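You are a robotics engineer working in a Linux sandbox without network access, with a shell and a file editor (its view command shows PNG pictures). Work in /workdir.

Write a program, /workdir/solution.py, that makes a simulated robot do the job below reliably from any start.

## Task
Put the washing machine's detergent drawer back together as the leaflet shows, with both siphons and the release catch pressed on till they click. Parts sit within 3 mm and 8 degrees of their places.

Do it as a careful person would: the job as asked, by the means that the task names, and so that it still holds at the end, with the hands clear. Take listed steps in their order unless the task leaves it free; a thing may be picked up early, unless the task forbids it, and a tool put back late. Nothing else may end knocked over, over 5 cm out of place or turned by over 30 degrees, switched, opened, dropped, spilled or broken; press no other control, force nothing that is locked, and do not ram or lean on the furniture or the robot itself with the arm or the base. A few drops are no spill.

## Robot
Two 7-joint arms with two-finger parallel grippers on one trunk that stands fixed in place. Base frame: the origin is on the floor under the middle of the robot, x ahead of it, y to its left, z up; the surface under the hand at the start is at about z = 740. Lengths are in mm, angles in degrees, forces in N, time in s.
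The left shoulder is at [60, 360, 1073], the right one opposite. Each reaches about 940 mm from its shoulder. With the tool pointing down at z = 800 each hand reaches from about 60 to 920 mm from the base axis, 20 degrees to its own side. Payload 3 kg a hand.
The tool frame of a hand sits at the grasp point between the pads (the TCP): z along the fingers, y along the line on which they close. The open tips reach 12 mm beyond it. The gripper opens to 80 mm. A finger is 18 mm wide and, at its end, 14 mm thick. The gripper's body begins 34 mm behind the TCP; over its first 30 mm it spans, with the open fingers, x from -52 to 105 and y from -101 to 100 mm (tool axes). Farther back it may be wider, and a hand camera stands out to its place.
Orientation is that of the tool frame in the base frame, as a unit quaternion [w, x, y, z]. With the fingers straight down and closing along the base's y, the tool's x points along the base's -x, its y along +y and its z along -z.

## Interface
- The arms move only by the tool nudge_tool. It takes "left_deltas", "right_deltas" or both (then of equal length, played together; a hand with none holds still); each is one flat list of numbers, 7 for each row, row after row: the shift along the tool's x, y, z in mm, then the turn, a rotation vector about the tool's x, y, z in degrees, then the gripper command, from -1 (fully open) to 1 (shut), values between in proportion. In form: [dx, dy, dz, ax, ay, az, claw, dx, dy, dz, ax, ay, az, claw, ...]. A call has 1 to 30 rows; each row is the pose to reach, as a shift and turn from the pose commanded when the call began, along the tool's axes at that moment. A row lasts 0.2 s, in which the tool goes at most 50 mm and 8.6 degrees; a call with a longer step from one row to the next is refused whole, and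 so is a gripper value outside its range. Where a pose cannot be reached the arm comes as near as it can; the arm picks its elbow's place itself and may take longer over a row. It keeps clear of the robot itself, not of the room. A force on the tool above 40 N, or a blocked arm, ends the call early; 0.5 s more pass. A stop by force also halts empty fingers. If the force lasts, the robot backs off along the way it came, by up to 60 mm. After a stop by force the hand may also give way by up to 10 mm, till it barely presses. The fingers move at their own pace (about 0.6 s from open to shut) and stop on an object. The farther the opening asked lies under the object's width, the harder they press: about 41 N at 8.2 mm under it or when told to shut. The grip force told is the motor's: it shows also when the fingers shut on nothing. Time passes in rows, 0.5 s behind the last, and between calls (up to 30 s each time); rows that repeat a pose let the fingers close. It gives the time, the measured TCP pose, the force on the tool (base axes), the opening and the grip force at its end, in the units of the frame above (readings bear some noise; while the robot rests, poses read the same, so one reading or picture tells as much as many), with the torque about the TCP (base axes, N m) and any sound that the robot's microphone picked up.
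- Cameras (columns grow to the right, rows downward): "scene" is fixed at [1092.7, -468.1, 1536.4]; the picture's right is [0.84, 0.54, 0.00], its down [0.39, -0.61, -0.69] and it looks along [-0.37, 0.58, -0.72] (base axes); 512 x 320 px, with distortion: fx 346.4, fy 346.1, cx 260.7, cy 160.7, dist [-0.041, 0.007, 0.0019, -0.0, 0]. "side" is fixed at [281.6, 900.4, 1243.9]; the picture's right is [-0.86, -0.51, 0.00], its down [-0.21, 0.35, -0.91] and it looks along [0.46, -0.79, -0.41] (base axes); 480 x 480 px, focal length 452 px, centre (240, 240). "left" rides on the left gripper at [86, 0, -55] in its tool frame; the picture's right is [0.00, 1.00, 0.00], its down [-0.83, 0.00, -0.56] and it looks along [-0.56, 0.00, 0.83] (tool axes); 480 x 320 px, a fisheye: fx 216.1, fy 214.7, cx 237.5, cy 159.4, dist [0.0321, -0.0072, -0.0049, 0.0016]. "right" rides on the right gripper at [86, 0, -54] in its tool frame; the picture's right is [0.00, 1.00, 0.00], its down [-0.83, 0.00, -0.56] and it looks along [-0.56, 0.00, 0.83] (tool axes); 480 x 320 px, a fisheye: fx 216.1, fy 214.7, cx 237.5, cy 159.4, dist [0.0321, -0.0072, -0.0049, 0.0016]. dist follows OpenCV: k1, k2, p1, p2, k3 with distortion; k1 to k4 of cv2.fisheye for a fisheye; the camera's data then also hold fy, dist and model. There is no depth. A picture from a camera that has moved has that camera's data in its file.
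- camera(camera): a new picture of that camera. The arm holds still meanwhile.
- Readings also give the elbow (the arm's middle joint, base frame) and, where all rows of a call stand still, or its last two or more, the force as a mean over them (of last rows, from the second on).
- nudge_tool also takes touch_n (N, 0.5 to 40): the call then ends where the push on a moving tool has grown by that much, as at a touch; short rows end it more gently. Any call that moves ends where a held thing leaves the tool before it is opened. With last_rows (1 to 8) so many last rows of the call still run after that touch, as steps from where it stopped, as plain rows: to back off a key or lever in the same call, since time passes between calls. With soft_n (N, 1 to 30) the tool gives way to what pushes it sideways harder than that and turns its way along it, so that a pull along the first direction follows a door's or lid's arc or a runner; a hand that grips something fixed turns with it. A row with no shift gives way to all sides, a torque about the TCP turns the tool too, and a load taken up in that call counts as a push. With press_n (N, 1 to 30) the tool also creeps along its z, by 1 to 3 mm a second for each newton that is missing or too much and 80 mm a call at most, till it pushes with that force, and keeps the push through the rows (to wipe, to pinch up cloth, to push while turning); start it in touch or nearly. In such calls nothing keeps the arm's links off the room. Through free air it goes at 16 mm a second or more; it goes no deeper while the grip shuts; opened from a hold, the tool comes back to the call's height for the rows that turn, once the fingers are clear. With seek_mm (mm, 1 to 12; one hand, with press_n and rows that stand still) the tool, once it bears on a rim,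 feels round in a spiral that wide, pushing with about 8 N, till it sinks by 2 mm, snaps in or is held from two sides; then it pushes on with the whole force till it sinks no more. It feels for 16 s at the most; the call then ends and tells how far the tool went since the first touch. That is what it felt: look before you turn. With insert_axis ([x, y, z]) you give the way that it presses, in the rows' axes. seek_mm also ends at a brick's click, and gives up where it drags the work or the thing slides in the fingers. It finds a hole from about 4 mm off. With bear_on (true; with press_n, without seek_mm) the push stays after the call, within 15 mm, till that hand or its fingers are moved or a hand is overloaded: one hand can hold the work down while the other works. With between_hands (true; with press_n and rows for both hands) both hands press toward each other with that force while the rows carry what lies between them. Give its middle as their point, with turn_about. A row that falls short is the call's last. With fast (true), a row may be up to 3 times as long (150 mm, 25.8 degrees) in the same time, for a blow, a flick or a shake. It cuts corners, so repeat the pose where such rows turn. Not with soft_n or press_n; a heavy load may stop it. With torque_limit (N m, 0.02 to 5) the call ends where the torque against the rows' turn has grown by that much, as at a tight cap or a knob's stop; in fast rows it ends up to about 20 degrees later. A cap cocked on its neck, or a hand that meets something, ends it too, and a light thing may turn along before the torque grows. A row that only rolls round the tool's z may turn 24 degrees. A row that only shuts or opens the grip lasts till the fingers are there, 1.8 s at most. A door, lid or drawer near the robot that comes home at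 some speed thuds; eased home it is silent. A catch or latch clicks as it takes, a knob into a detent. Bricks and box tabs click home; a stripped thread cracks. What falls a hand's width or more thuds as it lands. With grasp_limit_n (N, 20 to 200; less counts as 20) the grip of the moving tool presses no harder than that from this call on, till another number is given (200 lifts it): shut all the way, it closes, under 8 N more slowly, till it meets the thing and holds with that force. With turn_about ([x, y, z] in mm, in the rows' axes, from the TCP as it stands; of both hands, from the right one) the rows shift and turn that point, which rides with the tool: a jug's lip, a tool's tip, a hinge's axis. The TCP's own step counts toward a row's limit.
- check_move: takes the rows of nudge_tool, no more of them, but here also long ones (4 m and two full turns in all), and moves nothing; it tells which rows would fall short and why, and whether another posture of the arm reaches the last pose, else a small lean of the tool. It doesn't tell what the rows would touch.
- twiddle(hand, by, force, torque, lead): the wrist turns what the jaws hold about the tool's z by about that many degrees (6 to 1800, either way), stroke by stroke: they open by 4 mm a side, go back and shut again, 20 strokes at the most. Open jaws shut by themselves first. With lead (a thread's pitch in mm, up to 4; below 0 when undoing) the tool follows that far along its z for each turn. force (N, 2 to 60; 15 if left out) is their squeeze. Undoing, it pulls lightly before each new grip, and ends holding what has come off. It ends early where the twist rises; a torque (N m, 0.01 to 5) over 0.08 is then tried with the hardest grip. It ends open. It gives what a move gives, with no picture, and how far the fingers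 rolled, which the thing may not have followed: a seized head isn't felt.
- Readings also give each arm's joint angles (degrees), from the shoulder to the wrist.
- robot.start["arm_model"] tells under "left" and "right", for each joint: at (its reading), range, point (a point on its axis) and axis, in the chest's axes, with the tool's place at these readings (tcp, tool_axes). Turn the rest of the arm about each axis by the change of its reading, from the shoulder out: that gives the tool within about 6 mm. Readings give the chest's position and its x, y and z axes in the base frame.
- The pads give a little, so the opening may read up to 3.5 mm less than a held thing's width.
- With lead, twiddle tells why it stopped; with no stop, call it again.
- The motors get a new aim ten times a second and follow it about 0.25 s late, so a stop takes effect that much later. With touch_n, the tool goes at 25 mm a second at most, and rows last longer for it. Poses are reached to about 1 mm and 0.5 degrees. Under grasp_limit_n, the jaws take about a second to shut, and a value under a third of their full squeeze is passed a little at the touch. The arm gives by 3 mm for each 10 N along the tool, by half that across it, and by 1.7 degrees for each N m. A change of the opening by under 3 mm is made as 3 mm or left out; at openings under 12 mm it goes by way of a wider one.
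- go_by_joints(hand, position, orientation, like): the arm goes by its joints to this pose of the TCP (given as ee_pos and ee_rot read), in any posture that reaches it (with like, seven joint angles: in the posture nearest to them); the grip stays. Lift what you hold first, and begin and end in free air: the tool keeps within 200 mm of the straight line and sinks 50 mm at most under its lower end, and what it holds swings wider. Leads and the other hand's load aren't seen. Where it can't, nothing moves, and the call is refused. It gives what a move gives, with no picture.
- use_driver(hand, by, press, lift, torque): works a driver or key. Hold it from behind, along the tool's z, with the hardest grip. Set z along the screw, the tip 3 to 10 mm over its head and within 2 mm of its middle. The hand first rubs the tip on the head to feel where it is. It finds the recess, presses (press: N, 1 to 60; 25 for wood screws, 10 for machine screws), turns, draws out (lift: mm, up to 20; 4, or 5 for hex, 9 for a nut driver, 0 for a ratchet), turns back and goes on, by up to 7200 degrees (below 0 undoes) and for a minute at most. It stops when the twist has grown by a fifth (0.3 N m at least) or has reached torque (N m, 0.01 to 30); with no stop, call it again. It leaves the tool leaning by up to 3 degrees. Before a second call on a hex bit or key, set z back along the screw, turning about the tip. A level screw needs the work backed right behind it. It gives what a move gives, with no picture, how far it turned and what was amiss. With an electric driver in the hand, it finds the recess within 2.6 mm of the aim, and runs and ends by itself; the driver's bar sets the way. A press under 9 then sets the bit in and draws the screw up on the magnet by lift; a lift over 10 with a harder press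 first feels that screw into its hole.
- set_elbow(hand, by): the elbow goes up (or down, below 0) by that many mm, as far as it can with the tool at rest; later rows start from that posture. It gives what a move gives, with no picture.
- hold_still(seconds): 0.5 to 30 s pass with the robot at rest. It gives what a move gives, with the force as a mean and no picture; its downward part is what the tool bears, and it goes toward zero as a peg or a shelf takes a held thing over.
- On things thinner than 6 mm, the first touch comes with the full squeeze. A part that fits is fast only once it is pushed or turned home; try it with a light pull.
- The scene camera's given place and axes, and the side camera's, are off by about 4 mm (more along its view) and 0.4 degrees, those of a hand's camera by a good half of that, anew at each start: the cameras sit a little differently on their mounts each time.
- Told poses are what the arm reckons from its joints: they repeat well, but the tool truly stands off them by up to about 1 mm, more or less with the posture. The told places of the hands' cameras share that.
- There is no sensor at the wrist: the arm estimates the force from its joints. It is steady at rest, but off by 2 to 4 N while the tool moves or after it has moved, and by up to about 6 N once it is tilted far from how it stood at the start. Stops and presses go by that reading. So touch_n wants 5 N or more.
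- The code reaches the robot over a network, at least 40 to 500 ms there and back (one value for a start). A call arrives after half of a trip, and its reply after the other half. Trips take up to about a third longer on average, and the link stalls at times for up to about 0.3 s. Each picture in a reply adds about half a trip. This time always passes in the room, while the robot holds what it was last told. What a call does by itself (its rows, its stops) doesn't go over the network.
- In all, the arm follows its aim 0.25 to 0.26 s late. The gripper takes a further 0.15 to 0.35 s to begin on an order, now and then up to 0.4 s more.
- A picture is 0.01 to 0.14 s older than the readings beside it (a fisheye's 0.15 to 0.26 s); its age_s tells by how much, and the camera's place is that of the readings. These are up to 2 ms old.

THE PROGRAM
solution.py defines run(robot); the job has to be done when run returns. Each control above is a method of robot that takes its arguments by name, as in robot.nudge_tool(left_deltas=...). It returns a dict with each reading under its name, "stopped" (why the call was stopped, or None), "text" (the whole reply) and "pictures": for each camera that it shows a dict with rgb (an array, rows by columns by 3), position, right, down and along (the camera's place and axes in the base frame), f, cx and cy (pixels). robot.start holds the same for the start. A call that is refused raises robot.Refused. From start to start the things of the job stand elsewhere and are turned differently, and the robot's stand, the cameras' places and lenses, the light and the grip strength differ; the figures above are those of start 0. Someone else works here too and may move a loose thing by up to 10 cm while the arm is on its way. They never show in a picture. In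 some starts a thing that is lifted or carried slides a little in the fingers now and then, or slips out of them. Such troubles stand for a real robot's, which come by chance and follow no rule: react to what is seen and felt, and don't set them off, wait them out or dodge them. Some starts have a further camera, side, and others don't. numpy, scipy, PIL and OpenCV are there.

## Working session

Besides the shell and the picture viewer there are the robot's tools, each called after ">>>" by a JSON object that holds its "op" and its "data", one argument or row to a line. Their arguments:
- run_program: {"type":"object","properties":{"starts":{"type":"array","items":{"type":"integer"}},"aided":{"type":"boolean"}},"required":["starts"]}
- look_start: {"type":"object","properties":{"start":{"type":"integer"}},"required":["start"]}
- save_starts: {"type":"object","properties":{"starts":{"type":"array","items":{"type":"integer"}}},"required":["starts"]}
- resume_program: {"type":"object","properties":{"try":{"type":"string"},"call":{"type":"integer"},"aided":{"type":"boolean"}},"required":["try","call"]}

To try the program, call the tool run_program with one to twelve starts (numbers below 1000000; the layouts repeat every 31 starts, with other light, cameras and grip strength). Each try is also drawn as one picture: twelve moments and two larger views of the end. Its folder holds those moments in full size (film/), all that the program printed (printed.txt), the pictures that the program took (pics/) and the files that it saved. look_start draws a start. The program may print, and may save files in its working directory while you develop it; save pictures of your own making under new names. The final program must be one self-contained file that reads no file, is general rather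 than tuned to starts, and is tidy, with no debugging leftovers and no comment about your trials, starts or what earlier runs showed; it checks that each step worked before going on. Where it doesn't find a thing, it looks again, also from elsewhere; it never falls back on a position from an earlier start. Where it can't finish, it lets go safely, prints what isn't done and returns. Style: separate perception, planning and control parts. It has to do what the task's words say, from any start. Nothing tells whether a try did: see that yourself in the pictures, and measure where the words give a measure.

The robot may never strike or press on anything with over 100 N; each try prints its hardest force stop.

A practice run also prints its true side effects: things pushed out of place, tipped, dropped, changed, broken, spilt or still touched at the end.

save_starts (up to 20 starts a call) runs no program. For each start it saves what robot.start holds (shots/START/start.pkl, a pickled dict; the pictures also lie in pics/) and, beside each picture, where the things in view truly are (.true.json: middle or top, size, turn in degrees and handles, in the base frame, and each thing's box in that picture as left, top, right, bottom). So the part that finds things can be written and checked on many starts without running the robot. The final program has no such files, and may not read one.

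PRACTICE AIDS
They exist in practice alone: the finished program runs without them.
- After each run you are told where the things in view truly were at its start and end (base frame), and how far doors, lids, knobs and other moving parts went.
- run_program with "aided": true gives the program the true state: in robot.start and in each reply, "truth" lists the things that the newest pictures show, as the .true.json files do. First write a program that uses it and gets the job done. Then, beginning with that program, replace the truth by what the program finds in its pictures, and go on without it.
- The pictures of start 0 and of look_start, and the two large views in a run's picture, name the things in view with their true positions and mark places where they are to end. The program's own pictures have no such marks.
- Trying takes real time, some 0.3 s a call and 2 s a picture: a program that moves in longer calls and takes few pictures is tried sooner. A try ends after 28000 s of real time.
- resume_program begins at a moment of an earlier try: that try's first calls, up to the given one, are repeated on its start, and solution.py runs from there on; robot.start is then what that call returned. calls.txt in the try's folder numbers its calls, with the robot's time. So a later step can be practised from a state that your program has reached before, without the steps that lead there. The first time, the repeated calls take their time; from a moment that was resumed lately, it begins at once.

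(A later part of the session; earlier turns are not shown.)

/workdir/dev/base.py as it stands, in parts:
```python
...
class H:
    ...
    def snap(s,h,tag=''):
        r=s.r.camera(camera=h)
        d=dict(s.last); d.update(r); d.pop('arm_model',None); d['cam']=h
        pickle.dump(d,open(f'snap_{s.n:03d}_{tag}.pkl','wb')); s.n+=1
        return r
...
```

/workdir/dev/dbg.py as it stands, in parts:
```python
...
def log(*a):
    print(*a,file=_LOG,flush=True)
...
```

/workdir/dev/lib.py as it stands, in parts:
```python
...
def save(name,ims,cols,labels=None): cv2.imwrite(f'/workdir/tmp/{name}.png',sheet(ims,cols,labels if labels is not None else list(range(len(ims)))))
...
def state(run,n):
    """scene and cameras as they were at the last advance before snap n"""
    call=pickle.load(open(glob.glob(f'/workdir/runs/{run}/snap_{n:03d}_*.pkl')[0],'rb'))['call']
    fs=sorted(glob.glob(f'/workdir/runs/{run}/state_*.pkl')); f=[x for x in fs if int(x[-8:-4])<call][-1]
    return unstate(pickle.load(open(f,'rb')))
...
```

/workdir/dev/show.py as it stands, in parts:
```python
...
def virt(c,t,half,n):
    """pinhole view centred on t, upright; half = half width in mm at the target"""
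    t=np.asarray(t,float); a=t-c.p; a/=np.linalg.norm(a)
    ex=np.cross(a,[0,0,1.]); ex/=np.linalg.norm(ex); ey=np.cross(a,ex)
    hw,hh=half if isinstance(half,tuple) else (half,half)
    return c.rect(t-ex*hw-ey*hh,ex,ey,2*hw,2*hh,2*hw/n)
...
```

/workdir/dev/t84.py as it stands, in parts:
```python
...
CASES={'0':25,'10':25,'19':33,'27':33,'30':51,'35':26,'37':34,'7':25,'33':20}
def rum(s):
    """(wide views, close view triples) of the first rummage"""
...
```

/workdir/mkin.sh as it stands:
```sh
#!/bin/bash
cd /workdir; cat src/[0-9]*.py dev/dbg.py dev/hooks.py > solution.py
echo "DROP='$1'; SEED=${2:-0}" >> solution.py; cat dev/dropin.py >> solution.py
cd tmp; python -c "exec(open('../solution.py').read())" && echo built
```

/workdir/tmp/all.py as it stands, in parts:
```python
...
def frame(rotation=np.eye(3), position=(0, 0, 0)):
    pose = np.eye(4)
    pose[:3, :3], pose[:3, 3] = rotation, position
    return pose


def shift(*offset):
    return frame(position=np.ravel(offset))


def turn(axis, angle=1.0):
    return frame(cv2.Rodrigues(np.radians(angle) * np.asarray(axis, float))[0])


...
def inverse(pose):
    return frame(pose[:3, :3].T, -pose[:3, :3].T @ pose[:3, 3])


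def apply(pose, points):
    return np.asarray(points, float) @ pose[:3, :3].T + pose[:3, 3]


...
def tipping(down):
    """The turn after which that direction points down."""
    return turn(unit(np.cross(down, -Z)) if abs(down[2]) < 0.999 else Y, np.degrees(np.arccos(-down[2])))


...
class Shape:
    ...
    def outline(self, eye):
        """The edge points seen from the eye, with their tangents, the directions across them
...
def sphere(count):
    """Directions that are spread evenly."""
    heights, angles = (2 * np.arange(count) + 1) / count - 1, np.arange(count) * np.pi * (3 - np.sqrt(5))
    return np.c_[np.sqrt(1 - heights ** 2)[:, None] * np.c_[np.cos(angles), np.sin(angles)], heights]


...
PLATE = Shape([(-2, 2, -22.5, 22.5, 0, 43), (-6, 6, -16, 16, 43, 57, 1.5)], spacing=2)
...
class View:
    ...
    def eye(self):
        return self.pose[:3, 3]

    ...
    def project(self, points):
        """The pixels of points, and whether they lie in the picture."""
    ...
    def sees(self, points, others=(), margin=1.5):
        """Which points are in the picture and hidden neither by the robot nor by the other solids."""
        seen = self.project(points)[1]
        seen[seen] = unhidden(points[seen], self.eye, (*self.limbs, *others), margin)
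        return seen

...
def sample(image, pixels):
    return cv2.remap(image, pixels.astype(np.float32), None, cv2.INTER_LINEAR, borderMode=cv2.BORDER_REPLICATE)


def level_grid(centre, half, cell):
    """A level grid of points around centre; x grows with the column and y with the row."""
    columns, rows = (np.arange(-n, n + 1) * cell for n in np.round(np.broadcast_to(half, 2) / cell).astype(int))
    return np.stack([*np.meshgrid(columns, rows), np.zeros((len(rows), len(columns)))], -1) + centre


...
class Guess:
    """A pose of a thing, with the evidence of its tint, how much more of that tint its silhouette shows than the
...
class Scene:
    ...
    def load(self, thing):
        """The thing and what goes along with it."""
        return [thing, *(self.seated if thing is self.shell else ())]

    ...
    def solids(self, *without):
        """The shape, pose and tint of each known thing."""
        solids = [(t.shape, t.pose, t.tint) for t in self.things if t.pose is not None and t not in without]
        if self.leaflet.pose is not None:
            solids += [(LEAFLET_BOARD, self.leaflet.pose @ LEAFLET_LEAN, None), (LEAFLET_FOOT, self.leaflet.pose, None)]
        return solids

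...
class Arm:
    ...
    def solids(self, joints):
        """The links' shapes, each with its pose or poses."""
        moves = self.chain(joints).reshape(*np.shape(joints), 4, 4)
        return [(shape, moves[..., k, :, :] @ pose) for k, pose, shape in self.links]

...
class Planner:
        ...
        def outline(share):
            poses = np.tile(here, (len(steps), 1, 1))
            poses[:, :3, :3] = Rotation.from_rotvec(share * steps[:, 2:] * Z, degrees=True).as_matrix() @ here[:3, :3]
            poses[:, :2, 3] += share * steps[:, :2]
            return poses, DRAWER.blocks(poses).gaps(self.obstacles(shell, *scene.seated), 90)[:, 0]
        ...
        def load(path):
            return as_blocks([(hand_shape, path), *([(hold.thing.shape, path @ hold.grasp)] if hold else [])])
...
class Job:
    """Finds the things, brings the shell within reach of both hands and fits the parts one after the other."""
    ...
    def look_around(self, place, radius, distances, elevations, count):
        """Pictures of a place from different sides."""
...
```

View /workdir/tmp/a.png

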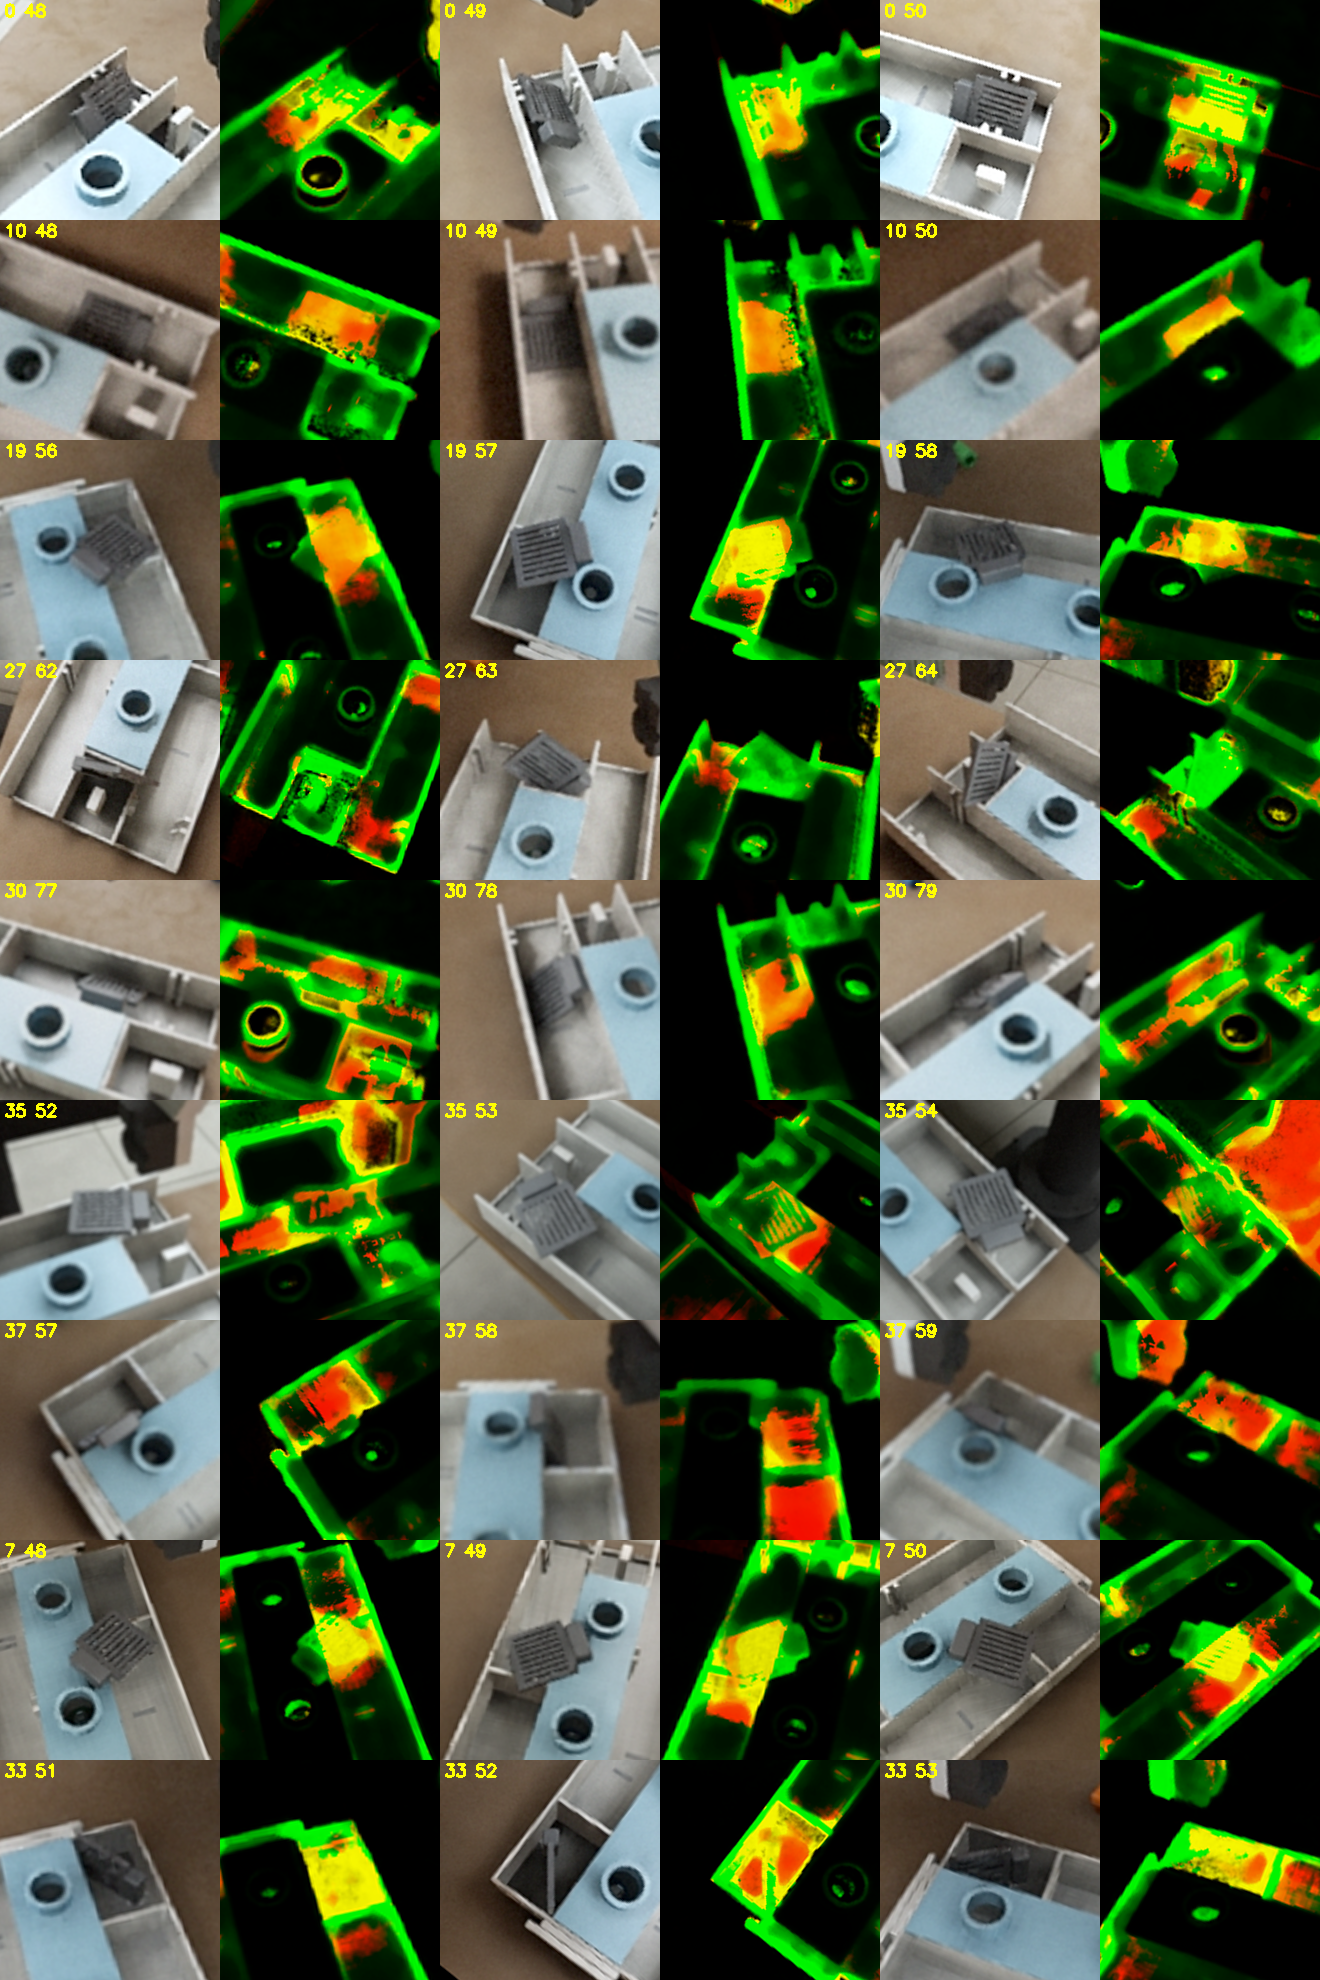

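```bash
cd /workdir && sed -n '/def tpose/,$p' dev/dbg.py; cat dev/t75.py | head -30; cat dev/dropin.py; python - <<'P'
exec(open('/workdir/dev/t84.py').read().split("if __name__")[0])
for s in CASES:
    run=f'027_start{s}'; wide,close,L=rum(s); sc,cams=state(run,wide[0])
    v=snap(run,wide[0],cams); print(s,wide,close,[t for t in v.data['truth'] if 'sieve' in t['name']])
P
```

```text
def tpose(t):
    n=t['name']; P=shift(t['centre'][0],t['centre'][1],t['foot_top_z'][0])@turn(Z,t['yaw'])
    if 'shell' in n: return SHELL,P@shift(6,0,0),np.eye(4)
    if 'cover' in n: return COVER,P,np.eye(4)
    if 'siphon' in n: return SIPHON,P,shift(14.5,0,9.5)@turn(Y,-90)
    if 'panel' in n: return PANEL,P@shift(1.5,0,0),np.eye(4)
    return {'release catch':CATCH,'liquid gate':PLATE,'fluff sieve':PLATE,'tab basket':BASKET,'slotted block':BLOCK}[n],P,np.eye(4)
NAMES={'shell':'detergent drawer shell','blue siphon':'blue siphon','green siphon':'green siphon','cover':'siphon cover','release catch':'release catch','sieve':'fluff sieve','gate':'liquid gate','basket':'tab basket','front panel':'front panel','block':'slotted block'}
exec(open('/workdir/dev/lib.py').read())
def planner(run,n,statefile=None):
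    """planner with the robot as at snap n"""
    sc,cams=state(run,n) if statefile is None else unstate(pickle.load(open(statefile,'rb')))
    i=int(run.split('start')[1]); rig=Rig(FakeRobot(i)); d=snap(run,n,cams).data; rig.reading=d
    return Planner(rig,sc),rig,sc
if __name__=='__main__':
    run='026_start306'
    p,rig,sc=planner(run,234,sorted(glob.glob(f'runs/{run}/state_*'))[-1])
    rig.reading['right_ee_pos']=[399.8,-430.1,1040.2]; rig.reading['right_ee_rot']=[0,0,1,0]; rig.reading['right_joint angles']=[-11,-34,-1,156,-1,58,-11]
    arm=rig.arms['left']; print(rig.joints('left'),arm.limits.T,rig.tool('left'))
    start,goal=rig.tool('left'),p.PARKING['left']; things=p.obstacles(); other=as_blocks(rig.limbs('right'))
    for bow in (None,0,100):
      for level in min(start[2,3],goal[2,3])+p.LEVELS[::3]:
        first,last=(raised(q,max(0,level-q[2,3])) for q in (start,goal))
        path,joints,reached=p._swing('left',first,last,goal) if bow is None else p._straight('left',first,last,bow)
        mv=gripper(80).blocks(path); links=as_blocks(arm.solids(joints))
        print(bow,round(level),reached,joints[0].round(),joints[-1].round(),'low',mv.lowest().min().round(),'gap',mv.gaps(things).min().round(),links.gaps(things).min().round(),mv.gaps(other).min().round(),links.gaps(other).min().round())

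# ---- drops into the shell for testing the recovery ----
_approach=Job.approach; _LEFT={}; _RNG=None
def _approach2(self,pose):
    global _RNG
    rig,hold,sc=self.rig,self.hold,self.scene; hand=hold.hand; th=hold.thing
    if _RNG is None: _RNG=np.random.default_rng(int(abs(rig.robot.start['pictures']['left']['rgb'].astype(int).sum()))+SEED)
    if th.name in DROP and _LEFT.setdefault(th.name,2)>0:
        _LEFT[th.name]-=1; self.park(opposite(hand))
        goal=raised(pose,_RNG.uniform(55,85)); at=apply(sc.shell.pose,(_RNG.uniform(-90,100),_RNG.choice([-1,1,1])*_RNG.uniform(40,56),0))
        goal=turn(Z,_RNG.uniform(-35,35))@goal; goal[:2,3]=at[:2]
        self.travel(hand,goal@inverse(hold.grasp))
        log('## DROP',th.name,_fmt(th.pose))
        rig.asked[hand]=hold.width+6
        rig.follow(hand,[[shift(*_RNG.normal(0,4,2),4)@rig.aims[hand]]],50)
        rig.grip(hand,hold.width+30); rig.lift(hand,40,80); rig.grip(hand,0); self.check_hold()
    return _approach(self,pose)
Job.approach=_approach2
def _assemble(self):
    sc=self.scene
    sc.parts=[p for p in sc.parts if p.name in DROP or p.name=='cover']
    return all(self.persist(lambda: self.advance(part), lambda: part in sc.seated,10) for part in sc.parts) and False
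Job.assemble=_assemble
0 [48, 49, 50] [[51, 52, 53]] [{'name': 'fluff sieve', 'centre': [505.0, 90.0, 760.0], 'size': [12.0, 45.0, 57.0], 'yaw': -22.0, 'tilt': 90, 'foot_top_z': [741.0, 780.0]}]
10 [48, 49, 50] [[51, 52, 53]] [{'name': 'fluff sieve', 'centre': [582.0, -170.0, 749.0], 'size': [12.0, 45.0, 57.0], 'yaw': 64.0, 'tilt': 85, 'foot_top_z': [740.0, 757.0]}]
19 [56, 57, 58] [[59, 60, 61], [62, 63, 64], [65, 66, 67]] [{'name': 'fluff sieve', 'centre': [561.0, 68.0, 786.0], 'size': [12.0, 45.0, 57.0], 'yaw': -44.0, 'tilt': 77, 'foot_top_z': [773.0, 799.0]}]
27 [62, 63, 64] [[65, 66, 67], [68, 69, 70], [71, 72, 73]] [{'name': 'fluff sieve', 'centre': [530.0, -111.0, 793.0], 'size': [12.0, 45.0, 57.0], 'yaw': -92.0, 'tilt': 130, 'foot_top_z': [757.0, 829.0]}]
30 [77, 78, 79] [[80, 81, 82]] [{'name': 'fluff sieve', 'centre': [573.0, -15.0, 764.0], 'size': [12.0, 45.0, 57.0], 'yaw': -62.0, 'tilt': 46, 'foot_top_z': [740.0, 788.0]}]
35 [52, 53, 54] [[55, 56, 57], [58, 59, 60], [61, 62, 63]] [{'name': 'fluff sieve', 'centre': [409.0, 124.0, 784.0], 'size': [12.0, 45.0, 57.0], 'yaw': 2.0, 'tilt': 88, 'foot_top_z': [776.0, 793.0]}]
37 [57, 58, 59] [[60, 61, 62], [63, 64, 65], [66, 67, 68]] [{'name': 'fluff sieve', 'centre': [587.0, 69.0, 771.0], 'size': [12.0, 45.0, 57.0], 'yaw': 92.0, 'tilt': 22, 'foot_top_z': [742.0, 800.0]}]
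7 [48, 49, 50] [[51, 52, 53], [54, 55, 56]] [{'name': 'fluff sieve', 'centre': [540.0, 26.0, 786.0], 'size': [12.0, 45.0, 57.0], 'yaw': -62.0, 'tilt': 81, 'foot_top_z': [776.0, 797.0]}]
33 [51, 52, 53] [[54, 55, 56]] [{'name': 'fluff sieve', 'centre': [594.0, 122.0, 766.0], 'size': [12.0, 45.0, 57.0], 'yaw': -49.0, 'tilt': 90, 'foot_top_z': [744.0, 789.0]}]
```

```bash
cd /workdir && cat > dev/t86.py <<'P'
exec(open('/workdir/dev/t84.py').read().split("if __name__")[0])
import time
K=float(os.environ.get('K',0.3)); CELL=float(os.environ.get('CELL',3.5)); BL=float(os.environ.get('BL',1.3))
def grain(view,solids,blur):
    light=np.log(view.lab[...,0]+8)
    slope=cv2.Sobel(light,-1,1,0)+1j*cv2.Sobel(light,-1,0,1)
    new=np.ones(light.shape,np.uint8)
    for k,(shape,pose,_) in enumerate(solids):
        points,tangents,*_=shape.outline(apply(inverse(pose),view.eye))
        ends=apply(pose,np.stack([points-2*tangents,points+2*tangents],1))
        ends=ends[view.sees(ends.mean(1),solids[:k]+solids[k+1:],0)]
        cv2.polylines(new,np.round(8*view.project(ends)[0]).astype(np.int32),False,0,3,shift=3)
    d=-new*slope**2/(abs(slope)**2+K**2)
    return cv2.GaussianBlur(np.dstack([d.real,d.imag]).astype(np.float32),(0,0),blur)
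def forms(points,views,grains,solids):
    total=np.zeros((len(points),3,3),np.float32)
    for view,g in zip(views,grains):
        seen=view.sees(points,solids,0)
        if not seen.any(): continue
        p=points[seen]
        px=view.project(p+np.vstack([0*Z,np.eye(3)])[:,None])[0]
        steps=(px[1:]-px[0])@(1,1j); steps/=np.sqrt((abs(steps)**2).sum(0)/2)
        total[seen]+=np.einsum('n,in,jn->nij',sample(g,px[:1])[0]@(1,-1j),steps,steps).real
    return total.reshape(-1,9)
ALONG=np.array([(0,y,z) for y in (-22.5,-14,-5,5,14,22.5) for z in (4,13,22,31,39)]+[(x,y,50) for x in (-6,6) for y in (-16,16)])-PLATE.middle
ACROSS=np.array([(0,y,0) for y in (-18,-9,0,9,18)]+[(0,y,43) for y in (-19,19)]+[(x,y,z) for x in (-6,6) for y in (-10,0,10) for z in (43,57)])-PLATE.middle
def comb(shell,views,solids):
    grains=[grain(v,solids,BL) for v in views]
    levels=[level_grid((0,0,z),(160,112),CELL) for z in np.arange(-28,96,CELL)]
    field=np.array([forms(apply(shell,l.reshape(-1,3)),views,grains,solids)*(l[0,0,2]>0) for l in levels]).reshape(len(levels),*levels[0].shape[:2],9)
    m=int(np.ceil(35/CELL)); n=np.array(field.shape[:3])-2*m; out=[]
    for down in sphere(260):
        for a in range(0,180,15):
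            R=(inverse(tipping(down))@turn(Z,a))[:3,:3]; s=0
            for P,d in ((ALONG,R[:,2]),(ACROSS,R[:,1])):
                S=field@np.outer(d,d).ravel().astype(np.float32)
                for x,y,z in np.round(P@R.T/CELL).astype(int)+m: s=s+S[z:z+n[0],y:y+n[1],x:x+n[2]]
            k=np.array(np.unravel_index(s.argmax(),s.shape))+m
            out.append(Guess(shell@frame(R,levels[k[0]][k[1],k[2]])@shift(-PLATE.middle),s.max()/len(views)))
    return sorted(out,key=lambda g:-g.evidence)
def case(s):
    if s=='306':
        run='026_start306'; ns=[87,88]; close=[]
    else:
        run=f'027_start{s}'; ns,close,L=rum(s)
    sc,cams=state(run,ns[0]); V=[snap(run,n,cams) for n in ns]
    T=[t for t in V[0].data['truth'] if 'sieve' in t['name']][0]
    return sc,V,[[snap(run,n,cams) for n in c] for c in close],T
if __name__=='__main__':
    ims=[];lab=[]
    for s in sys.argv[1:] or [*CASES,'306']:
        sc,V,C,T=case(s); solids=[(t.shape,t.pose,t.tint) for t in sc.load(sc.shell)]
        t0=time.time(); G=comb(sc.shell.pose,V,solids)
        print(s,round(time.time()-t0),'tilt',T['tilt'],[(round(float(g.evidence),1),round(np.linalg.norm(apply(g.pose,PLATE.middle)-T['centre'])),round(np.degrees(np.arccos(g.pose[2,2])))) for g in G[:8]],flush=True)
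        for v in V: ims.append(virt(v,T['centre'],60,220,[(PLATE,G[0].pose)],solids)); lab.append(s)
    save('a',ims,6,lab)
P
timeout 570 python dev/t86.py
```

```text
0 25 tilt 90 [(3165.2, 159, 95), (3132.7, 169, 68), (3078.2, 166, 78), (3055.4, 166, 78), (3046.2, 159, 100), (2996.8, 155, 110), (2951.7, 166, 68), (2915.3, 155, 100)]
10 22 tilt 85 [(4382.0, 107, 100), (4245.1, 108, 116), (4197.0, 107, 93), (4183.9, 107, 84), (4133.8, 107, 78), (4112.7, 111, 85), (4098.7, 105, 78), (4086.8, 107, 85)]
19 20 tilt 77 [(2221.6, 9, 102), (2157.2, 14, 70), (2140.2, 25, 79), (2138.6, 15, 70), (2122.0, 15, 102), (2083.7, 12, 118), (2080.4, 13, 111), (2062.2, 11, 87)]
27 25 tilt 130 [(4790.7, 68, 110), (4728.7, 68, 104), (4702.9, 65, 62), (4701.3, 67, 78), (4681.5, 66, 87), (4651.4, 69, 94), (4637.3, 69, 120), (4617.8, 63, 72)]
30 17 tilt 46 [(3435.0, 24, 80), (3400.1, 25, 64), (3377.5, 21, 71), (3345.9, 12, 103), (3286.7, 10, 112), (3284.3, 16, 112), (3248.7, 9, 77), (3195.4, 7, 119)]
35 15 tilt 88 [(3499.1, 87, 89), (3442.3, 88, 96), (3300.9, 88, 106), (3296.3, 93, 91), (3285.1, 86, 74), (3254.4, 87, 81), (3254.2, 94, 81), (3236.1, 87, 104)]
37 15 tilt 22 [(1773.5, 101, 72), (1752.0, 101, 88), (1744.9, 110, 96), (1731.3, 114, 105), (1680.5, 106, 115), (1678.8, 112, 96), (1667.6, 113, 105), (1664.4, 113, 111)]
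7 16 tilt 81 [(3292.6, 17, 68), (3212.8, 13, 100), (3166.0, 11, 78), (3148.0, 13, 68), (3075.7, 11, 78), (3066.0, 14, 87), (3050.9, 16, 115), (3050.3, 11, 100)]
33 17 tilt 90 [(2025.1, 13, 101), (1994.6, 13, 111), (1971.5, 20, 78), (1951.8, 6, 87), (1946.5, 16, 101), (1936.2, 16, 95), (1892.5, 17, 78), (1876.9, 9, 111)]
306 21 tilt 90 [(4367.8, 62, 72), (4328.2, 75, 82), (4292.9, 58, 98), (4230.5, 58, 104), (4075.7, 55, 97), (4072.3, 115, 66), (4070.6, 114, 114), (4053.0, 59, 114)]
```

```bash
cd /workdir && sed -i 's/d=-new\*slope\*\*2/d=-slope**2*new/' dev/t86.py && timeout 570 python dev/t86.py
```

```text
0 26 tilt 90 [(9.2, 162, 103), (9.0, 162, 103), (8.9, 162, 109), (8.7, 162, 71), (8.6, 156, 109), (8.6, 166, 71), (8.5, 162, 113), (8.5, 163, 119)]
10 24 tilt 85 [(10.9, 176, 104), (10.8, 97, 99), (10.6, 139, 83), (10.5, 112, 67), (10.5, 179, 98), (10.4, 97, 99), (10.4, 115, 77), (10.4, 170, 81)]
19 19 tilt 77 [(10.5, 112, 87), (10.3, 120, 95), (10.1, 118, 104), (10.1, 111, 104), (10.1, 114, 72), (10.1, 120, 80), (10.0, 108, 81), (10.0, 108, 96)]
27 27 tilt 130 [(10.5, 166, 69), (10.4, 167, 75), (10.2, 177, 107), (10.0, 174, 107), (9.8, 172, 75), (9.8, 164, 69), (9.8, 177, 92), (9.8, 167, 75)]
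30 21 tilt 46 [(15.9, 48, 102), (15.6, 45, 92), (15.0, 34, 83), (14.9, 41, 92), (14.9, 27, 106), (14.8, 125, 79), (14.7, 101, 100), (14.7, 125, 85)]
35 19 tilt 88 [(9.4, 140, 107), (9.2, 21, 94), (9.2, 16, 94), (9.2, 140, 107), (9.1, 20, 86), (9.1, 18, 79), (8.9, 14, 85), (8.8, 17, 77)]
37 17 tilt 22 [(11.0, 102, 81), (10.8, 110, 89), (10.6, 105, 89), (10.5, 103, 106), (10.4, 97, 72), (10.4, 102, 104), (10.3, 109, 89), (10.3, 102, 96)]
7 27 tilt 81 [(11.5, 4, 78), (11.1, 4, 78), (10.9, 11, 84), (10.7, 3, 93), (10.7, 15, 93), (10.6, 6, 84), (10.6, 25, 101), (10.5, 13, 93)]
33 24 tilt 90 [(11.9, 141, 87), (11.7, 17, 79), (11.6, 169, 104), (11.5, 13, 88), (11.4, 3, 87), (11.4, 172, 89), (11.4, 3, 96), (11.4, 9, 87)]
306 21 tilt 90 [(10.4, 41, 73), (10.3, 30, 88), (9.9, 33, 96), (9.9, 34, 97), (9.8, 39, 73), (9.8, 34, 86), (9.8, 33, 82), (9.7, 30, 97)]
```

View /workdir/tmp/a.png

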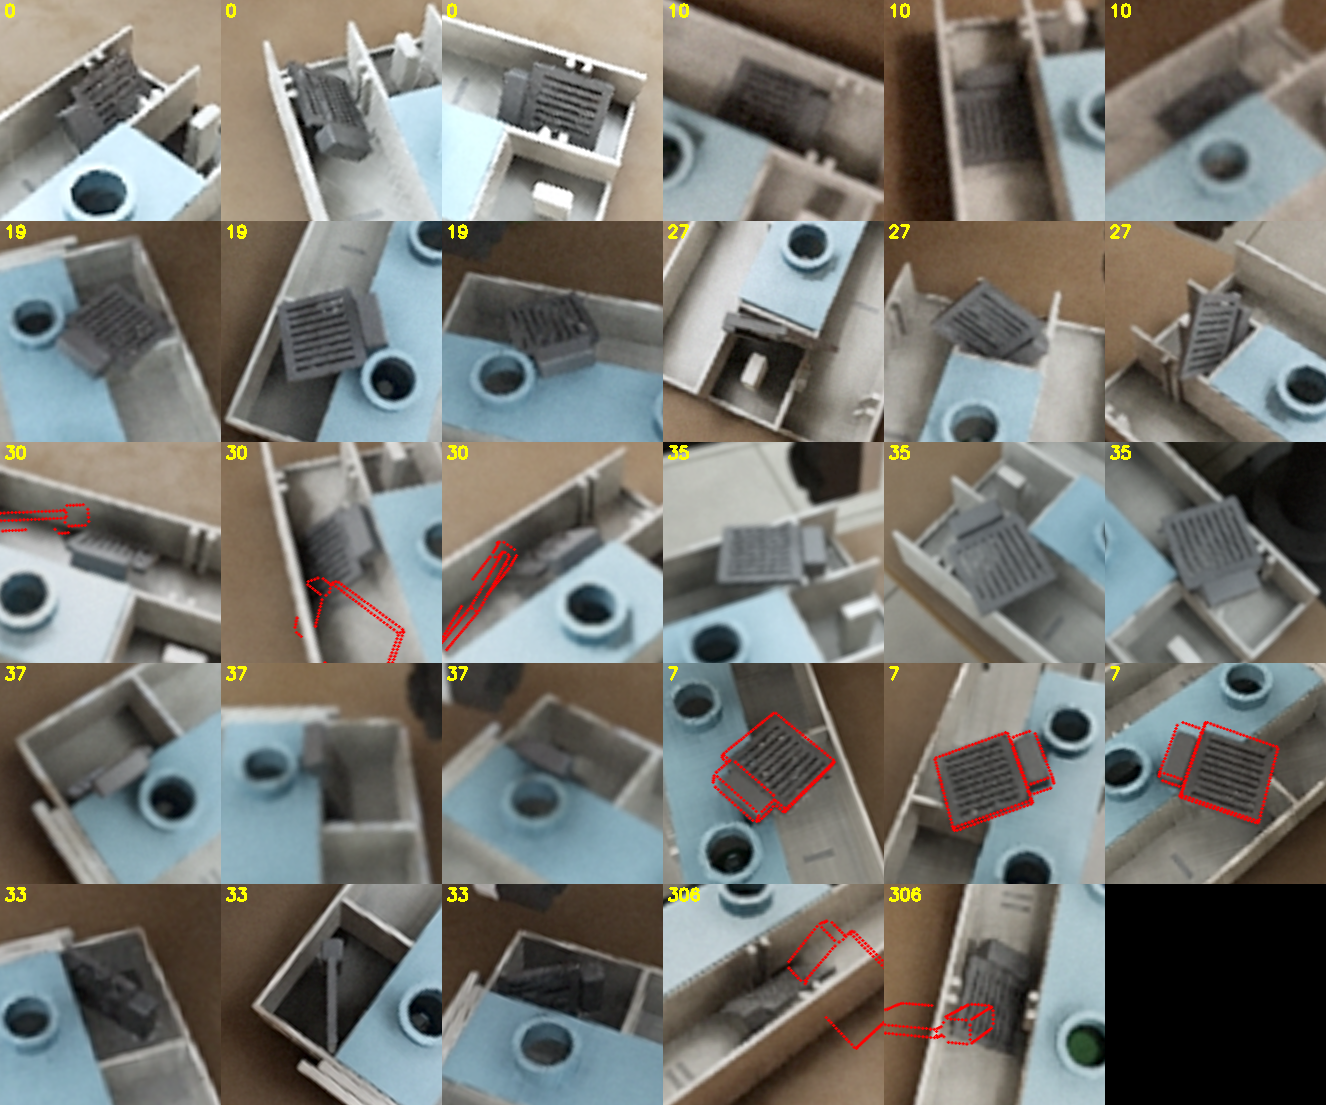

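```bash
cd /workdir && cat > dev/t87.py <<'P'
exec(open('/workdir/dev/t86.py').read().split("\nif __name__")[0])
def show(g):
    c=g@(1,1j); hsv=np.dstack([(np.angle(c)%(2*np.pi))*90/np.pi,np.full(c.shape,255),(abs(c)*350).clip(0,255)]).astype(np.uint8)
    return cv2.cvtColor(hsv,cv2.COLOR_HSV2RGB)
if __name__=='__main__':
  ims=[];lab=[]
  for s in sys.argv[1:]:
    sc,V,C,T=case(s); solids=[(t.shape,t.pose,t.tint) for t in sc.load(sc.shell)]
    for v in V[:2]:
        ims.append(virt(v,sc.shell.middle,150,340,[x[:2] for x in solids])); v.rgb=show(grain(v,solids,BL)); ims.append(virt(v,sc.shell.middle,150,340,gamma=1)); lab+=[s,'']
  save('a',ims,4,lab)
P
python dev/t87.py 0 10 19 30
```

```text
(no output)
```

View /workdir/tmp/a.png

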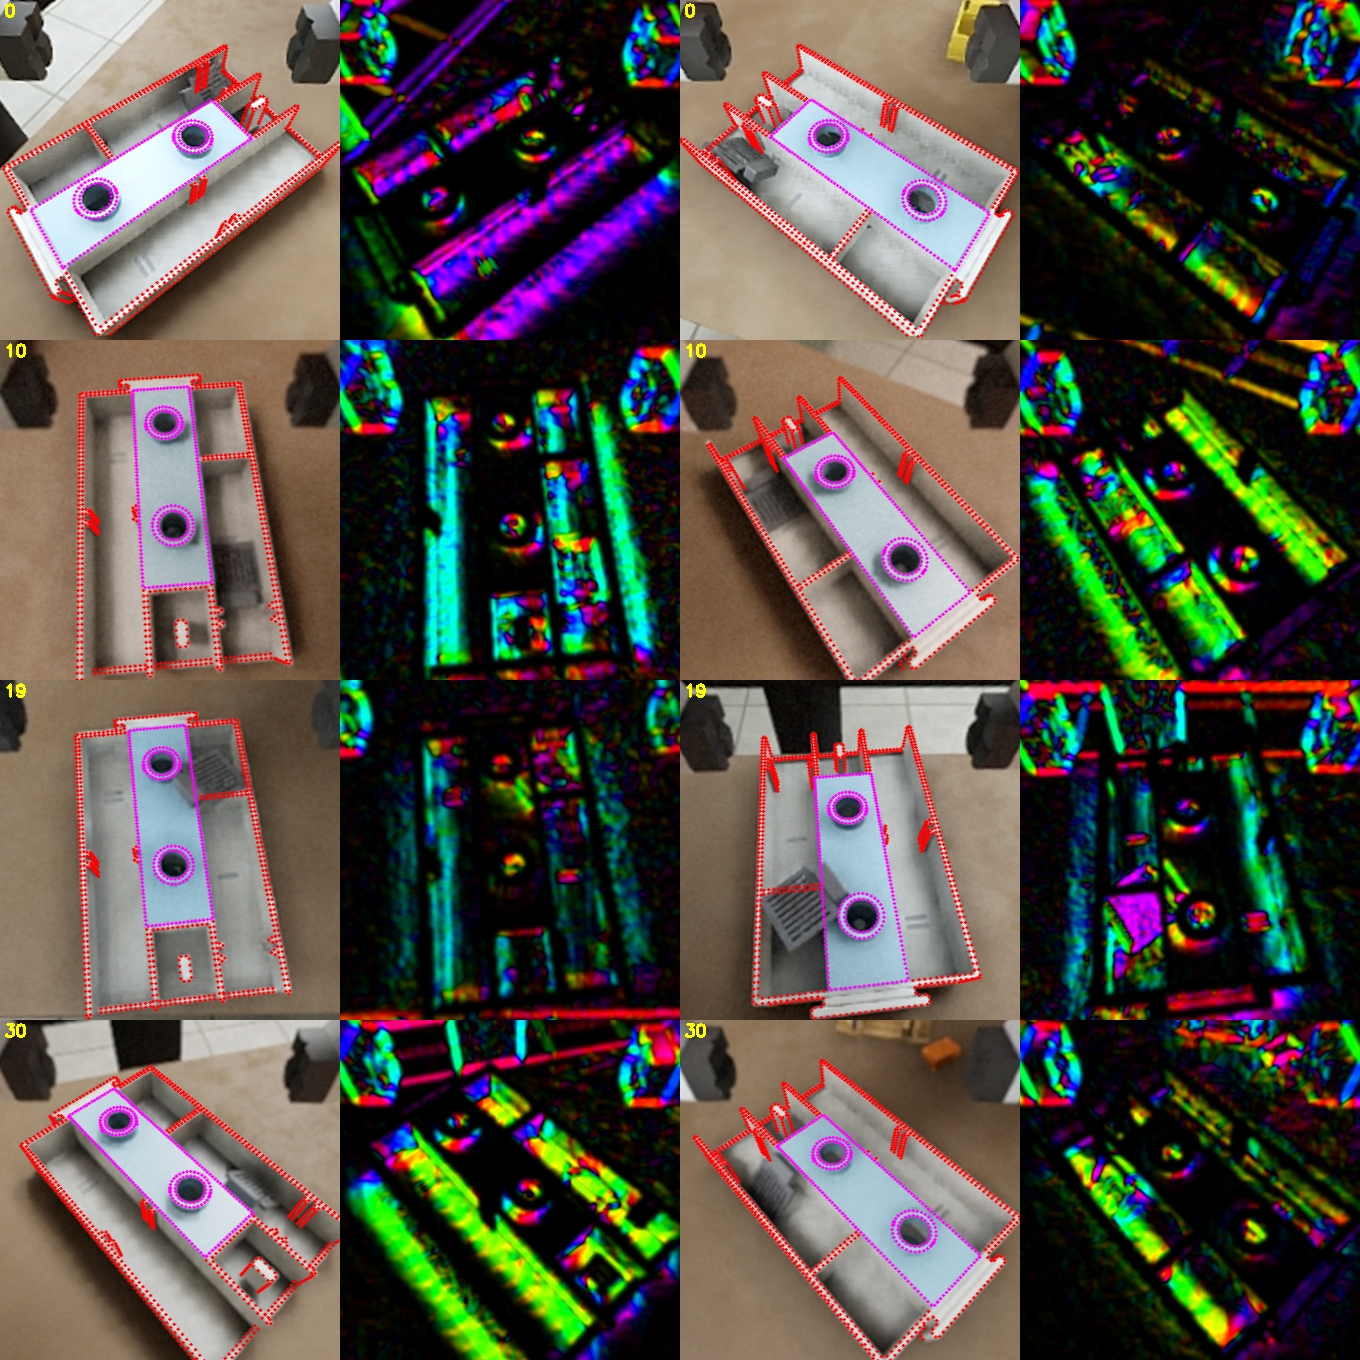

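```bash
cd /workdir && python - <<'P'
s=open('dev/t86.py').read()
s=s.replace("slope=cv2.Sobel(light,-1,1,0)+1j*cv2.Sobel(light,-1,0,1)","slope=np.dstack([cv2.Sobel(light,-1,1,0),cv2.Sobel(light,-1,0,1)]); slope=(slope-median_filter(slope,(9,9,1)))@(1,1j)")
s=s.replace("import time","import time\nfrom scipy.ndimage import median_filter")
open('dev/t86.py','w').write(s)
P
python dev/t87.py 0 10 19 30; cp tmp/a.png tmp/b.png; timeout 570 python dev/t86.py
```

```text
0 23 tilt 90 [(5.5, 8, 83), (5.4, 13, 83), (5.3, 13, 98), (5.3, 20, 100), (5.3, 11, 107), (5.3, 23, 75), (5.3, 12, 92), (5.2, 20, 100)]
10 21 tilt 85 [(4.8, 19, 99), (4.6, 19, 90), (4.6, 24, 83), (4.6, 29, 115), (4.5, 29, 101), (4.5, 20, 98), (4.4, 19, 92), (4.4, 17, 94)]
19 19 tilt 77 [(7.6, 2, 78), (7.5, 7, 78), (7.5, 2, 62), (7.5, 13, 110), (7.4, 2, 72), (7.3, 2, 78), (6.9, 18, 104), (6.9, 2, 69)]
27 20 tilt 130 [(5.3, 84, 88), (5.2, 81, 98), (5.2, 88, 86), (5.1, 89, 89), (5.1, 88, 95), (5.1, 83, 113), (5.0, 80, 103), (5.0, 85, 95)]
30 26 tilt 46 [(8.1, 11, 96), (7.7, 9, 98), (7.6, 138, 124), (7.5, 10, 80), (7.5, 10, 81), (7.4, 83, 89), (7.2, 88, 106), (7.2, 18, 102)]
35 25 tilt 88 [(9.6, 21, 94), (9.5, 20, 86), (9.4, 16, 94), (9.3, 16, 86), (9.2, 17, 85), (9.2, 15, 79), (9.2, 16, 79), (9.1, 19, 101)]
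37 27 tilt 22 [(7.6, 213, 132), (7.0, 210, 55), (6.8, 210, 33), (6.8, 210, 43), (6.6, 210, 146), (6.3, 216, 120), (6.2, 219, 26), (6.1, 219, 165)]
7 27 tilt 81 [(11.3, 4, 78), (11.2, 4, 78), (10.9, 13, 93), (10.8, 14, 84), (10.7, 25, 92), (10.7, 6, 84), (10.7, 25, 101), (10.5, 23, 101)]
33 26 tilt 90 [(9.7, 3, 96), (9.7, 13, 88), (9.6, 3, 87), (9.6, 9, 87), (9.5, 13, 94), (9.5, 17, 79), (9.5, 3, 102), (8.9, 9, 79)]
306 22 tilt 90 [(6.9, 19, 88), (6.9, 23, 97), (6.8, 20, 88), (6.7, 20, 86), (6.5, 132, 75), (6.4, 19, 96), (6.4, 21, 88), (6.4, 19, 90)]
```

View /workdir/tmp/b.png

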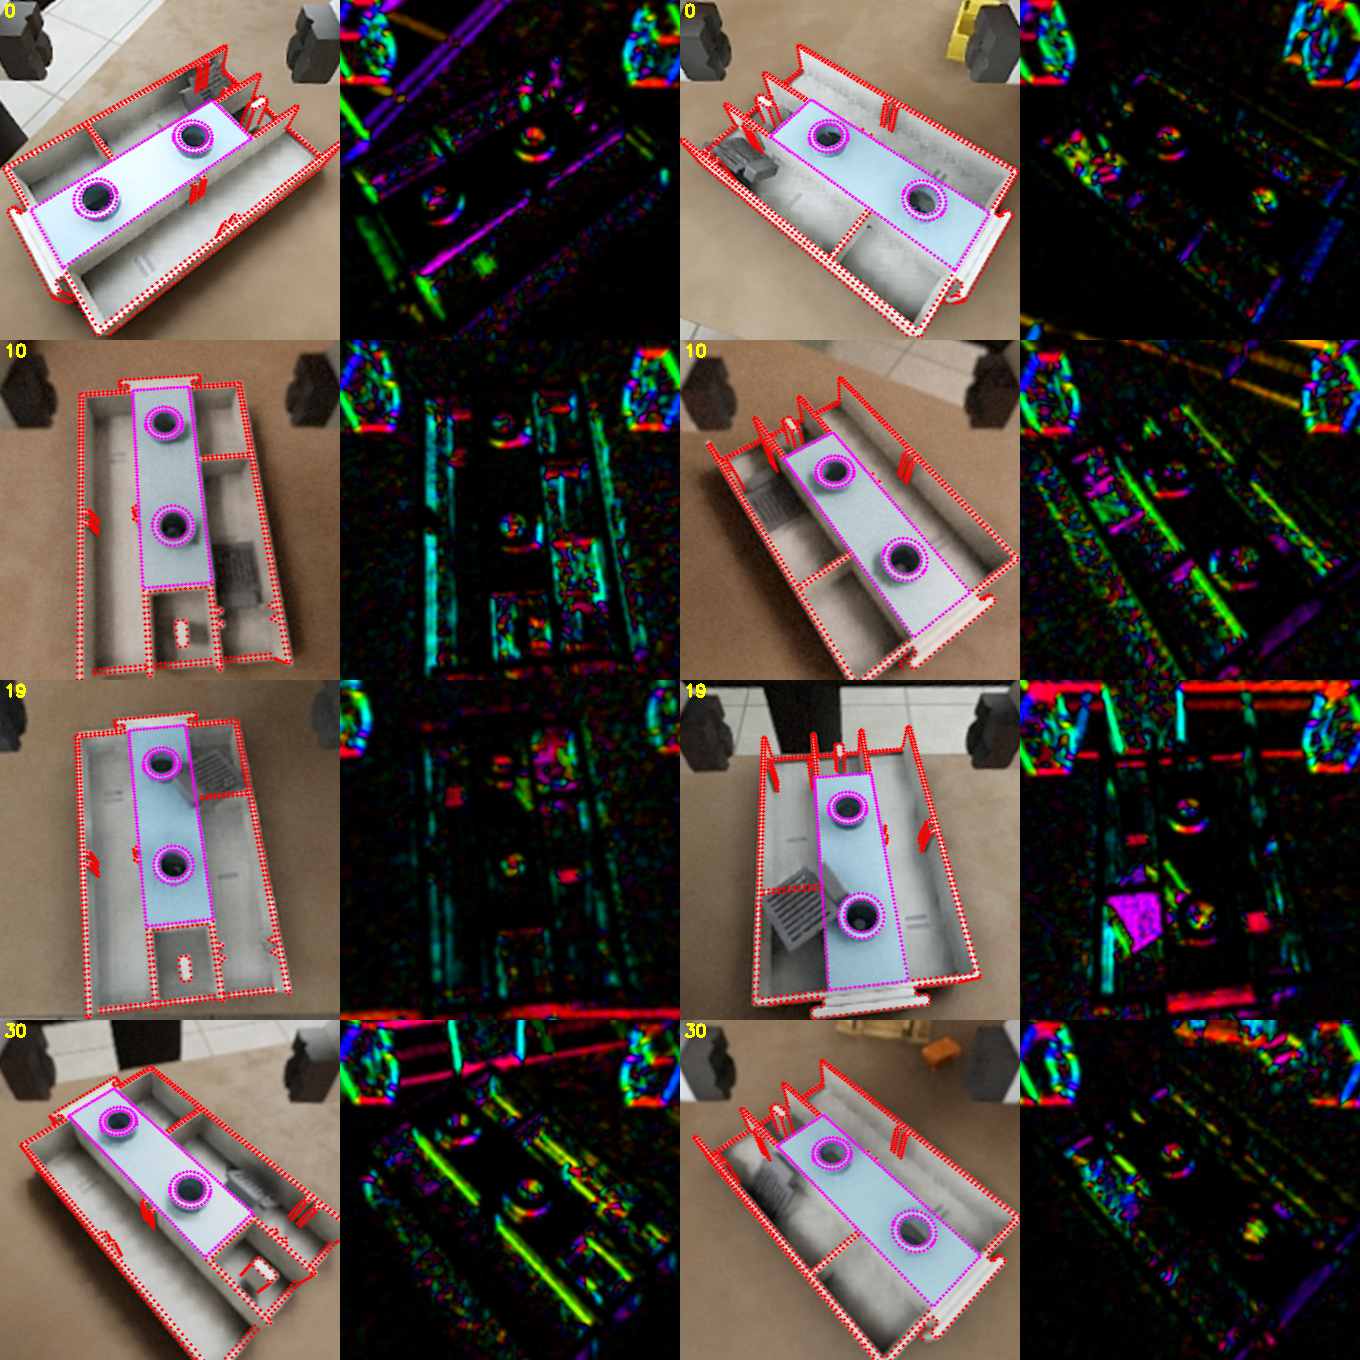

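```bash
cd /workdir && cat > dev/collect.py <<'P'

def _find2(self,thing):
    sc=self.scene
    if thing.name!='sieve' or sc.shell.pose is None: return _find1(self,thing)
    wide=self.look_around(sc.shell.middle,100,(270,330),(62,72),6)
    T=[t for v in wide for t in _TRUTH.get(v.n,[]) if 'sieve' in t['name']]
    if T and np.linalg.norm(np.array(T[0]['centre'])-sc.shell.middle)<170 and T[0]['centre'][2]>735:
        place=np.array(T[0]['centre'])+np.random.default_rng(1).normal(0,8,3)
        close=self.look_around(place,20,(180,220,270),(50,62,74),6)
        log('## SET',[v.n for v in wide],[v.n for v in close])
    raise SystemExit
_find1=Job.find; Job.find=_find2
_run1=run
def run(robot):
    try: _run1(robot)
    except SystemExit: pass
P
grep -n "truth\|\.n=\|\.n " dev/dbg.py dev/hooks.py | head; grep -n "def run" -A12 dev/hooks.py dev/dbg.py | head -40
```

```text
dev/dbg.py:9:    def __init__(s,r): s.r=r; s.start=r.start; s.Refused=r.Refused; s.n=0; s.last=r.start; s.truth={}; s.see(r.start)
dev/dbg.py:11:        for t in rep.get('truth',[]): s.truth[t['name']]=t
dev/hooks.py:13:    T=_ROBOT.truth.get(NAMES.get(th.name))
dev/hooks.py:43:    v=_look(self,h); v.n=_N[0]-1; return v
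dev/hooks.py:46:def run(robot):
dev/hooks.py-47-    global _ROBOT,_JOB
dev/hooks.py-48-    _ROBOT=_Spy(robot); job=_JOB=Job(_ROBOT)
dev/hooks.py-49-    _adv=job.advance
dev/hooks.py-50-    def adv(th):
dev/hooks.py-51-        _pk.dump(_state(job),open(f'state_{_ROBOT.n:04d}.pkl','wb'))
dev/hooks.py-52-        if not hasattr(job,'told'): job.told=1; log('mounts',[c.mount.base[:3,3] for c in job.rig.cameras.values()],[c.mount.delta for c in job.rig.cameras.values()],'room',job.scene.low,job.scene.high,_fmt(job.scene.leaflet.pose),*[t.name+_err(t)+'\n' for t in job.scene.things])
dev/hooks.py-53-        _adv(th)
dev/hooks.py-54-    job.advance=adv
dev/hooks.py-55-    try: job.run()
dev/hooks.py-56-    finally: log('trouble',repr(job.trouble)); log('cpu',_tm.process_time(),'wall',_tm.time()-_T0)
```

```bash
cd /workdir && sed -i "s/T=\[t for v in wide.*/T=[_ROBOT.truth['fluff sieve']]/" dev/collect.py && ./mkin.sh sieve 5 && cat dev/collect.py >> solution.py
```

```text
built
```

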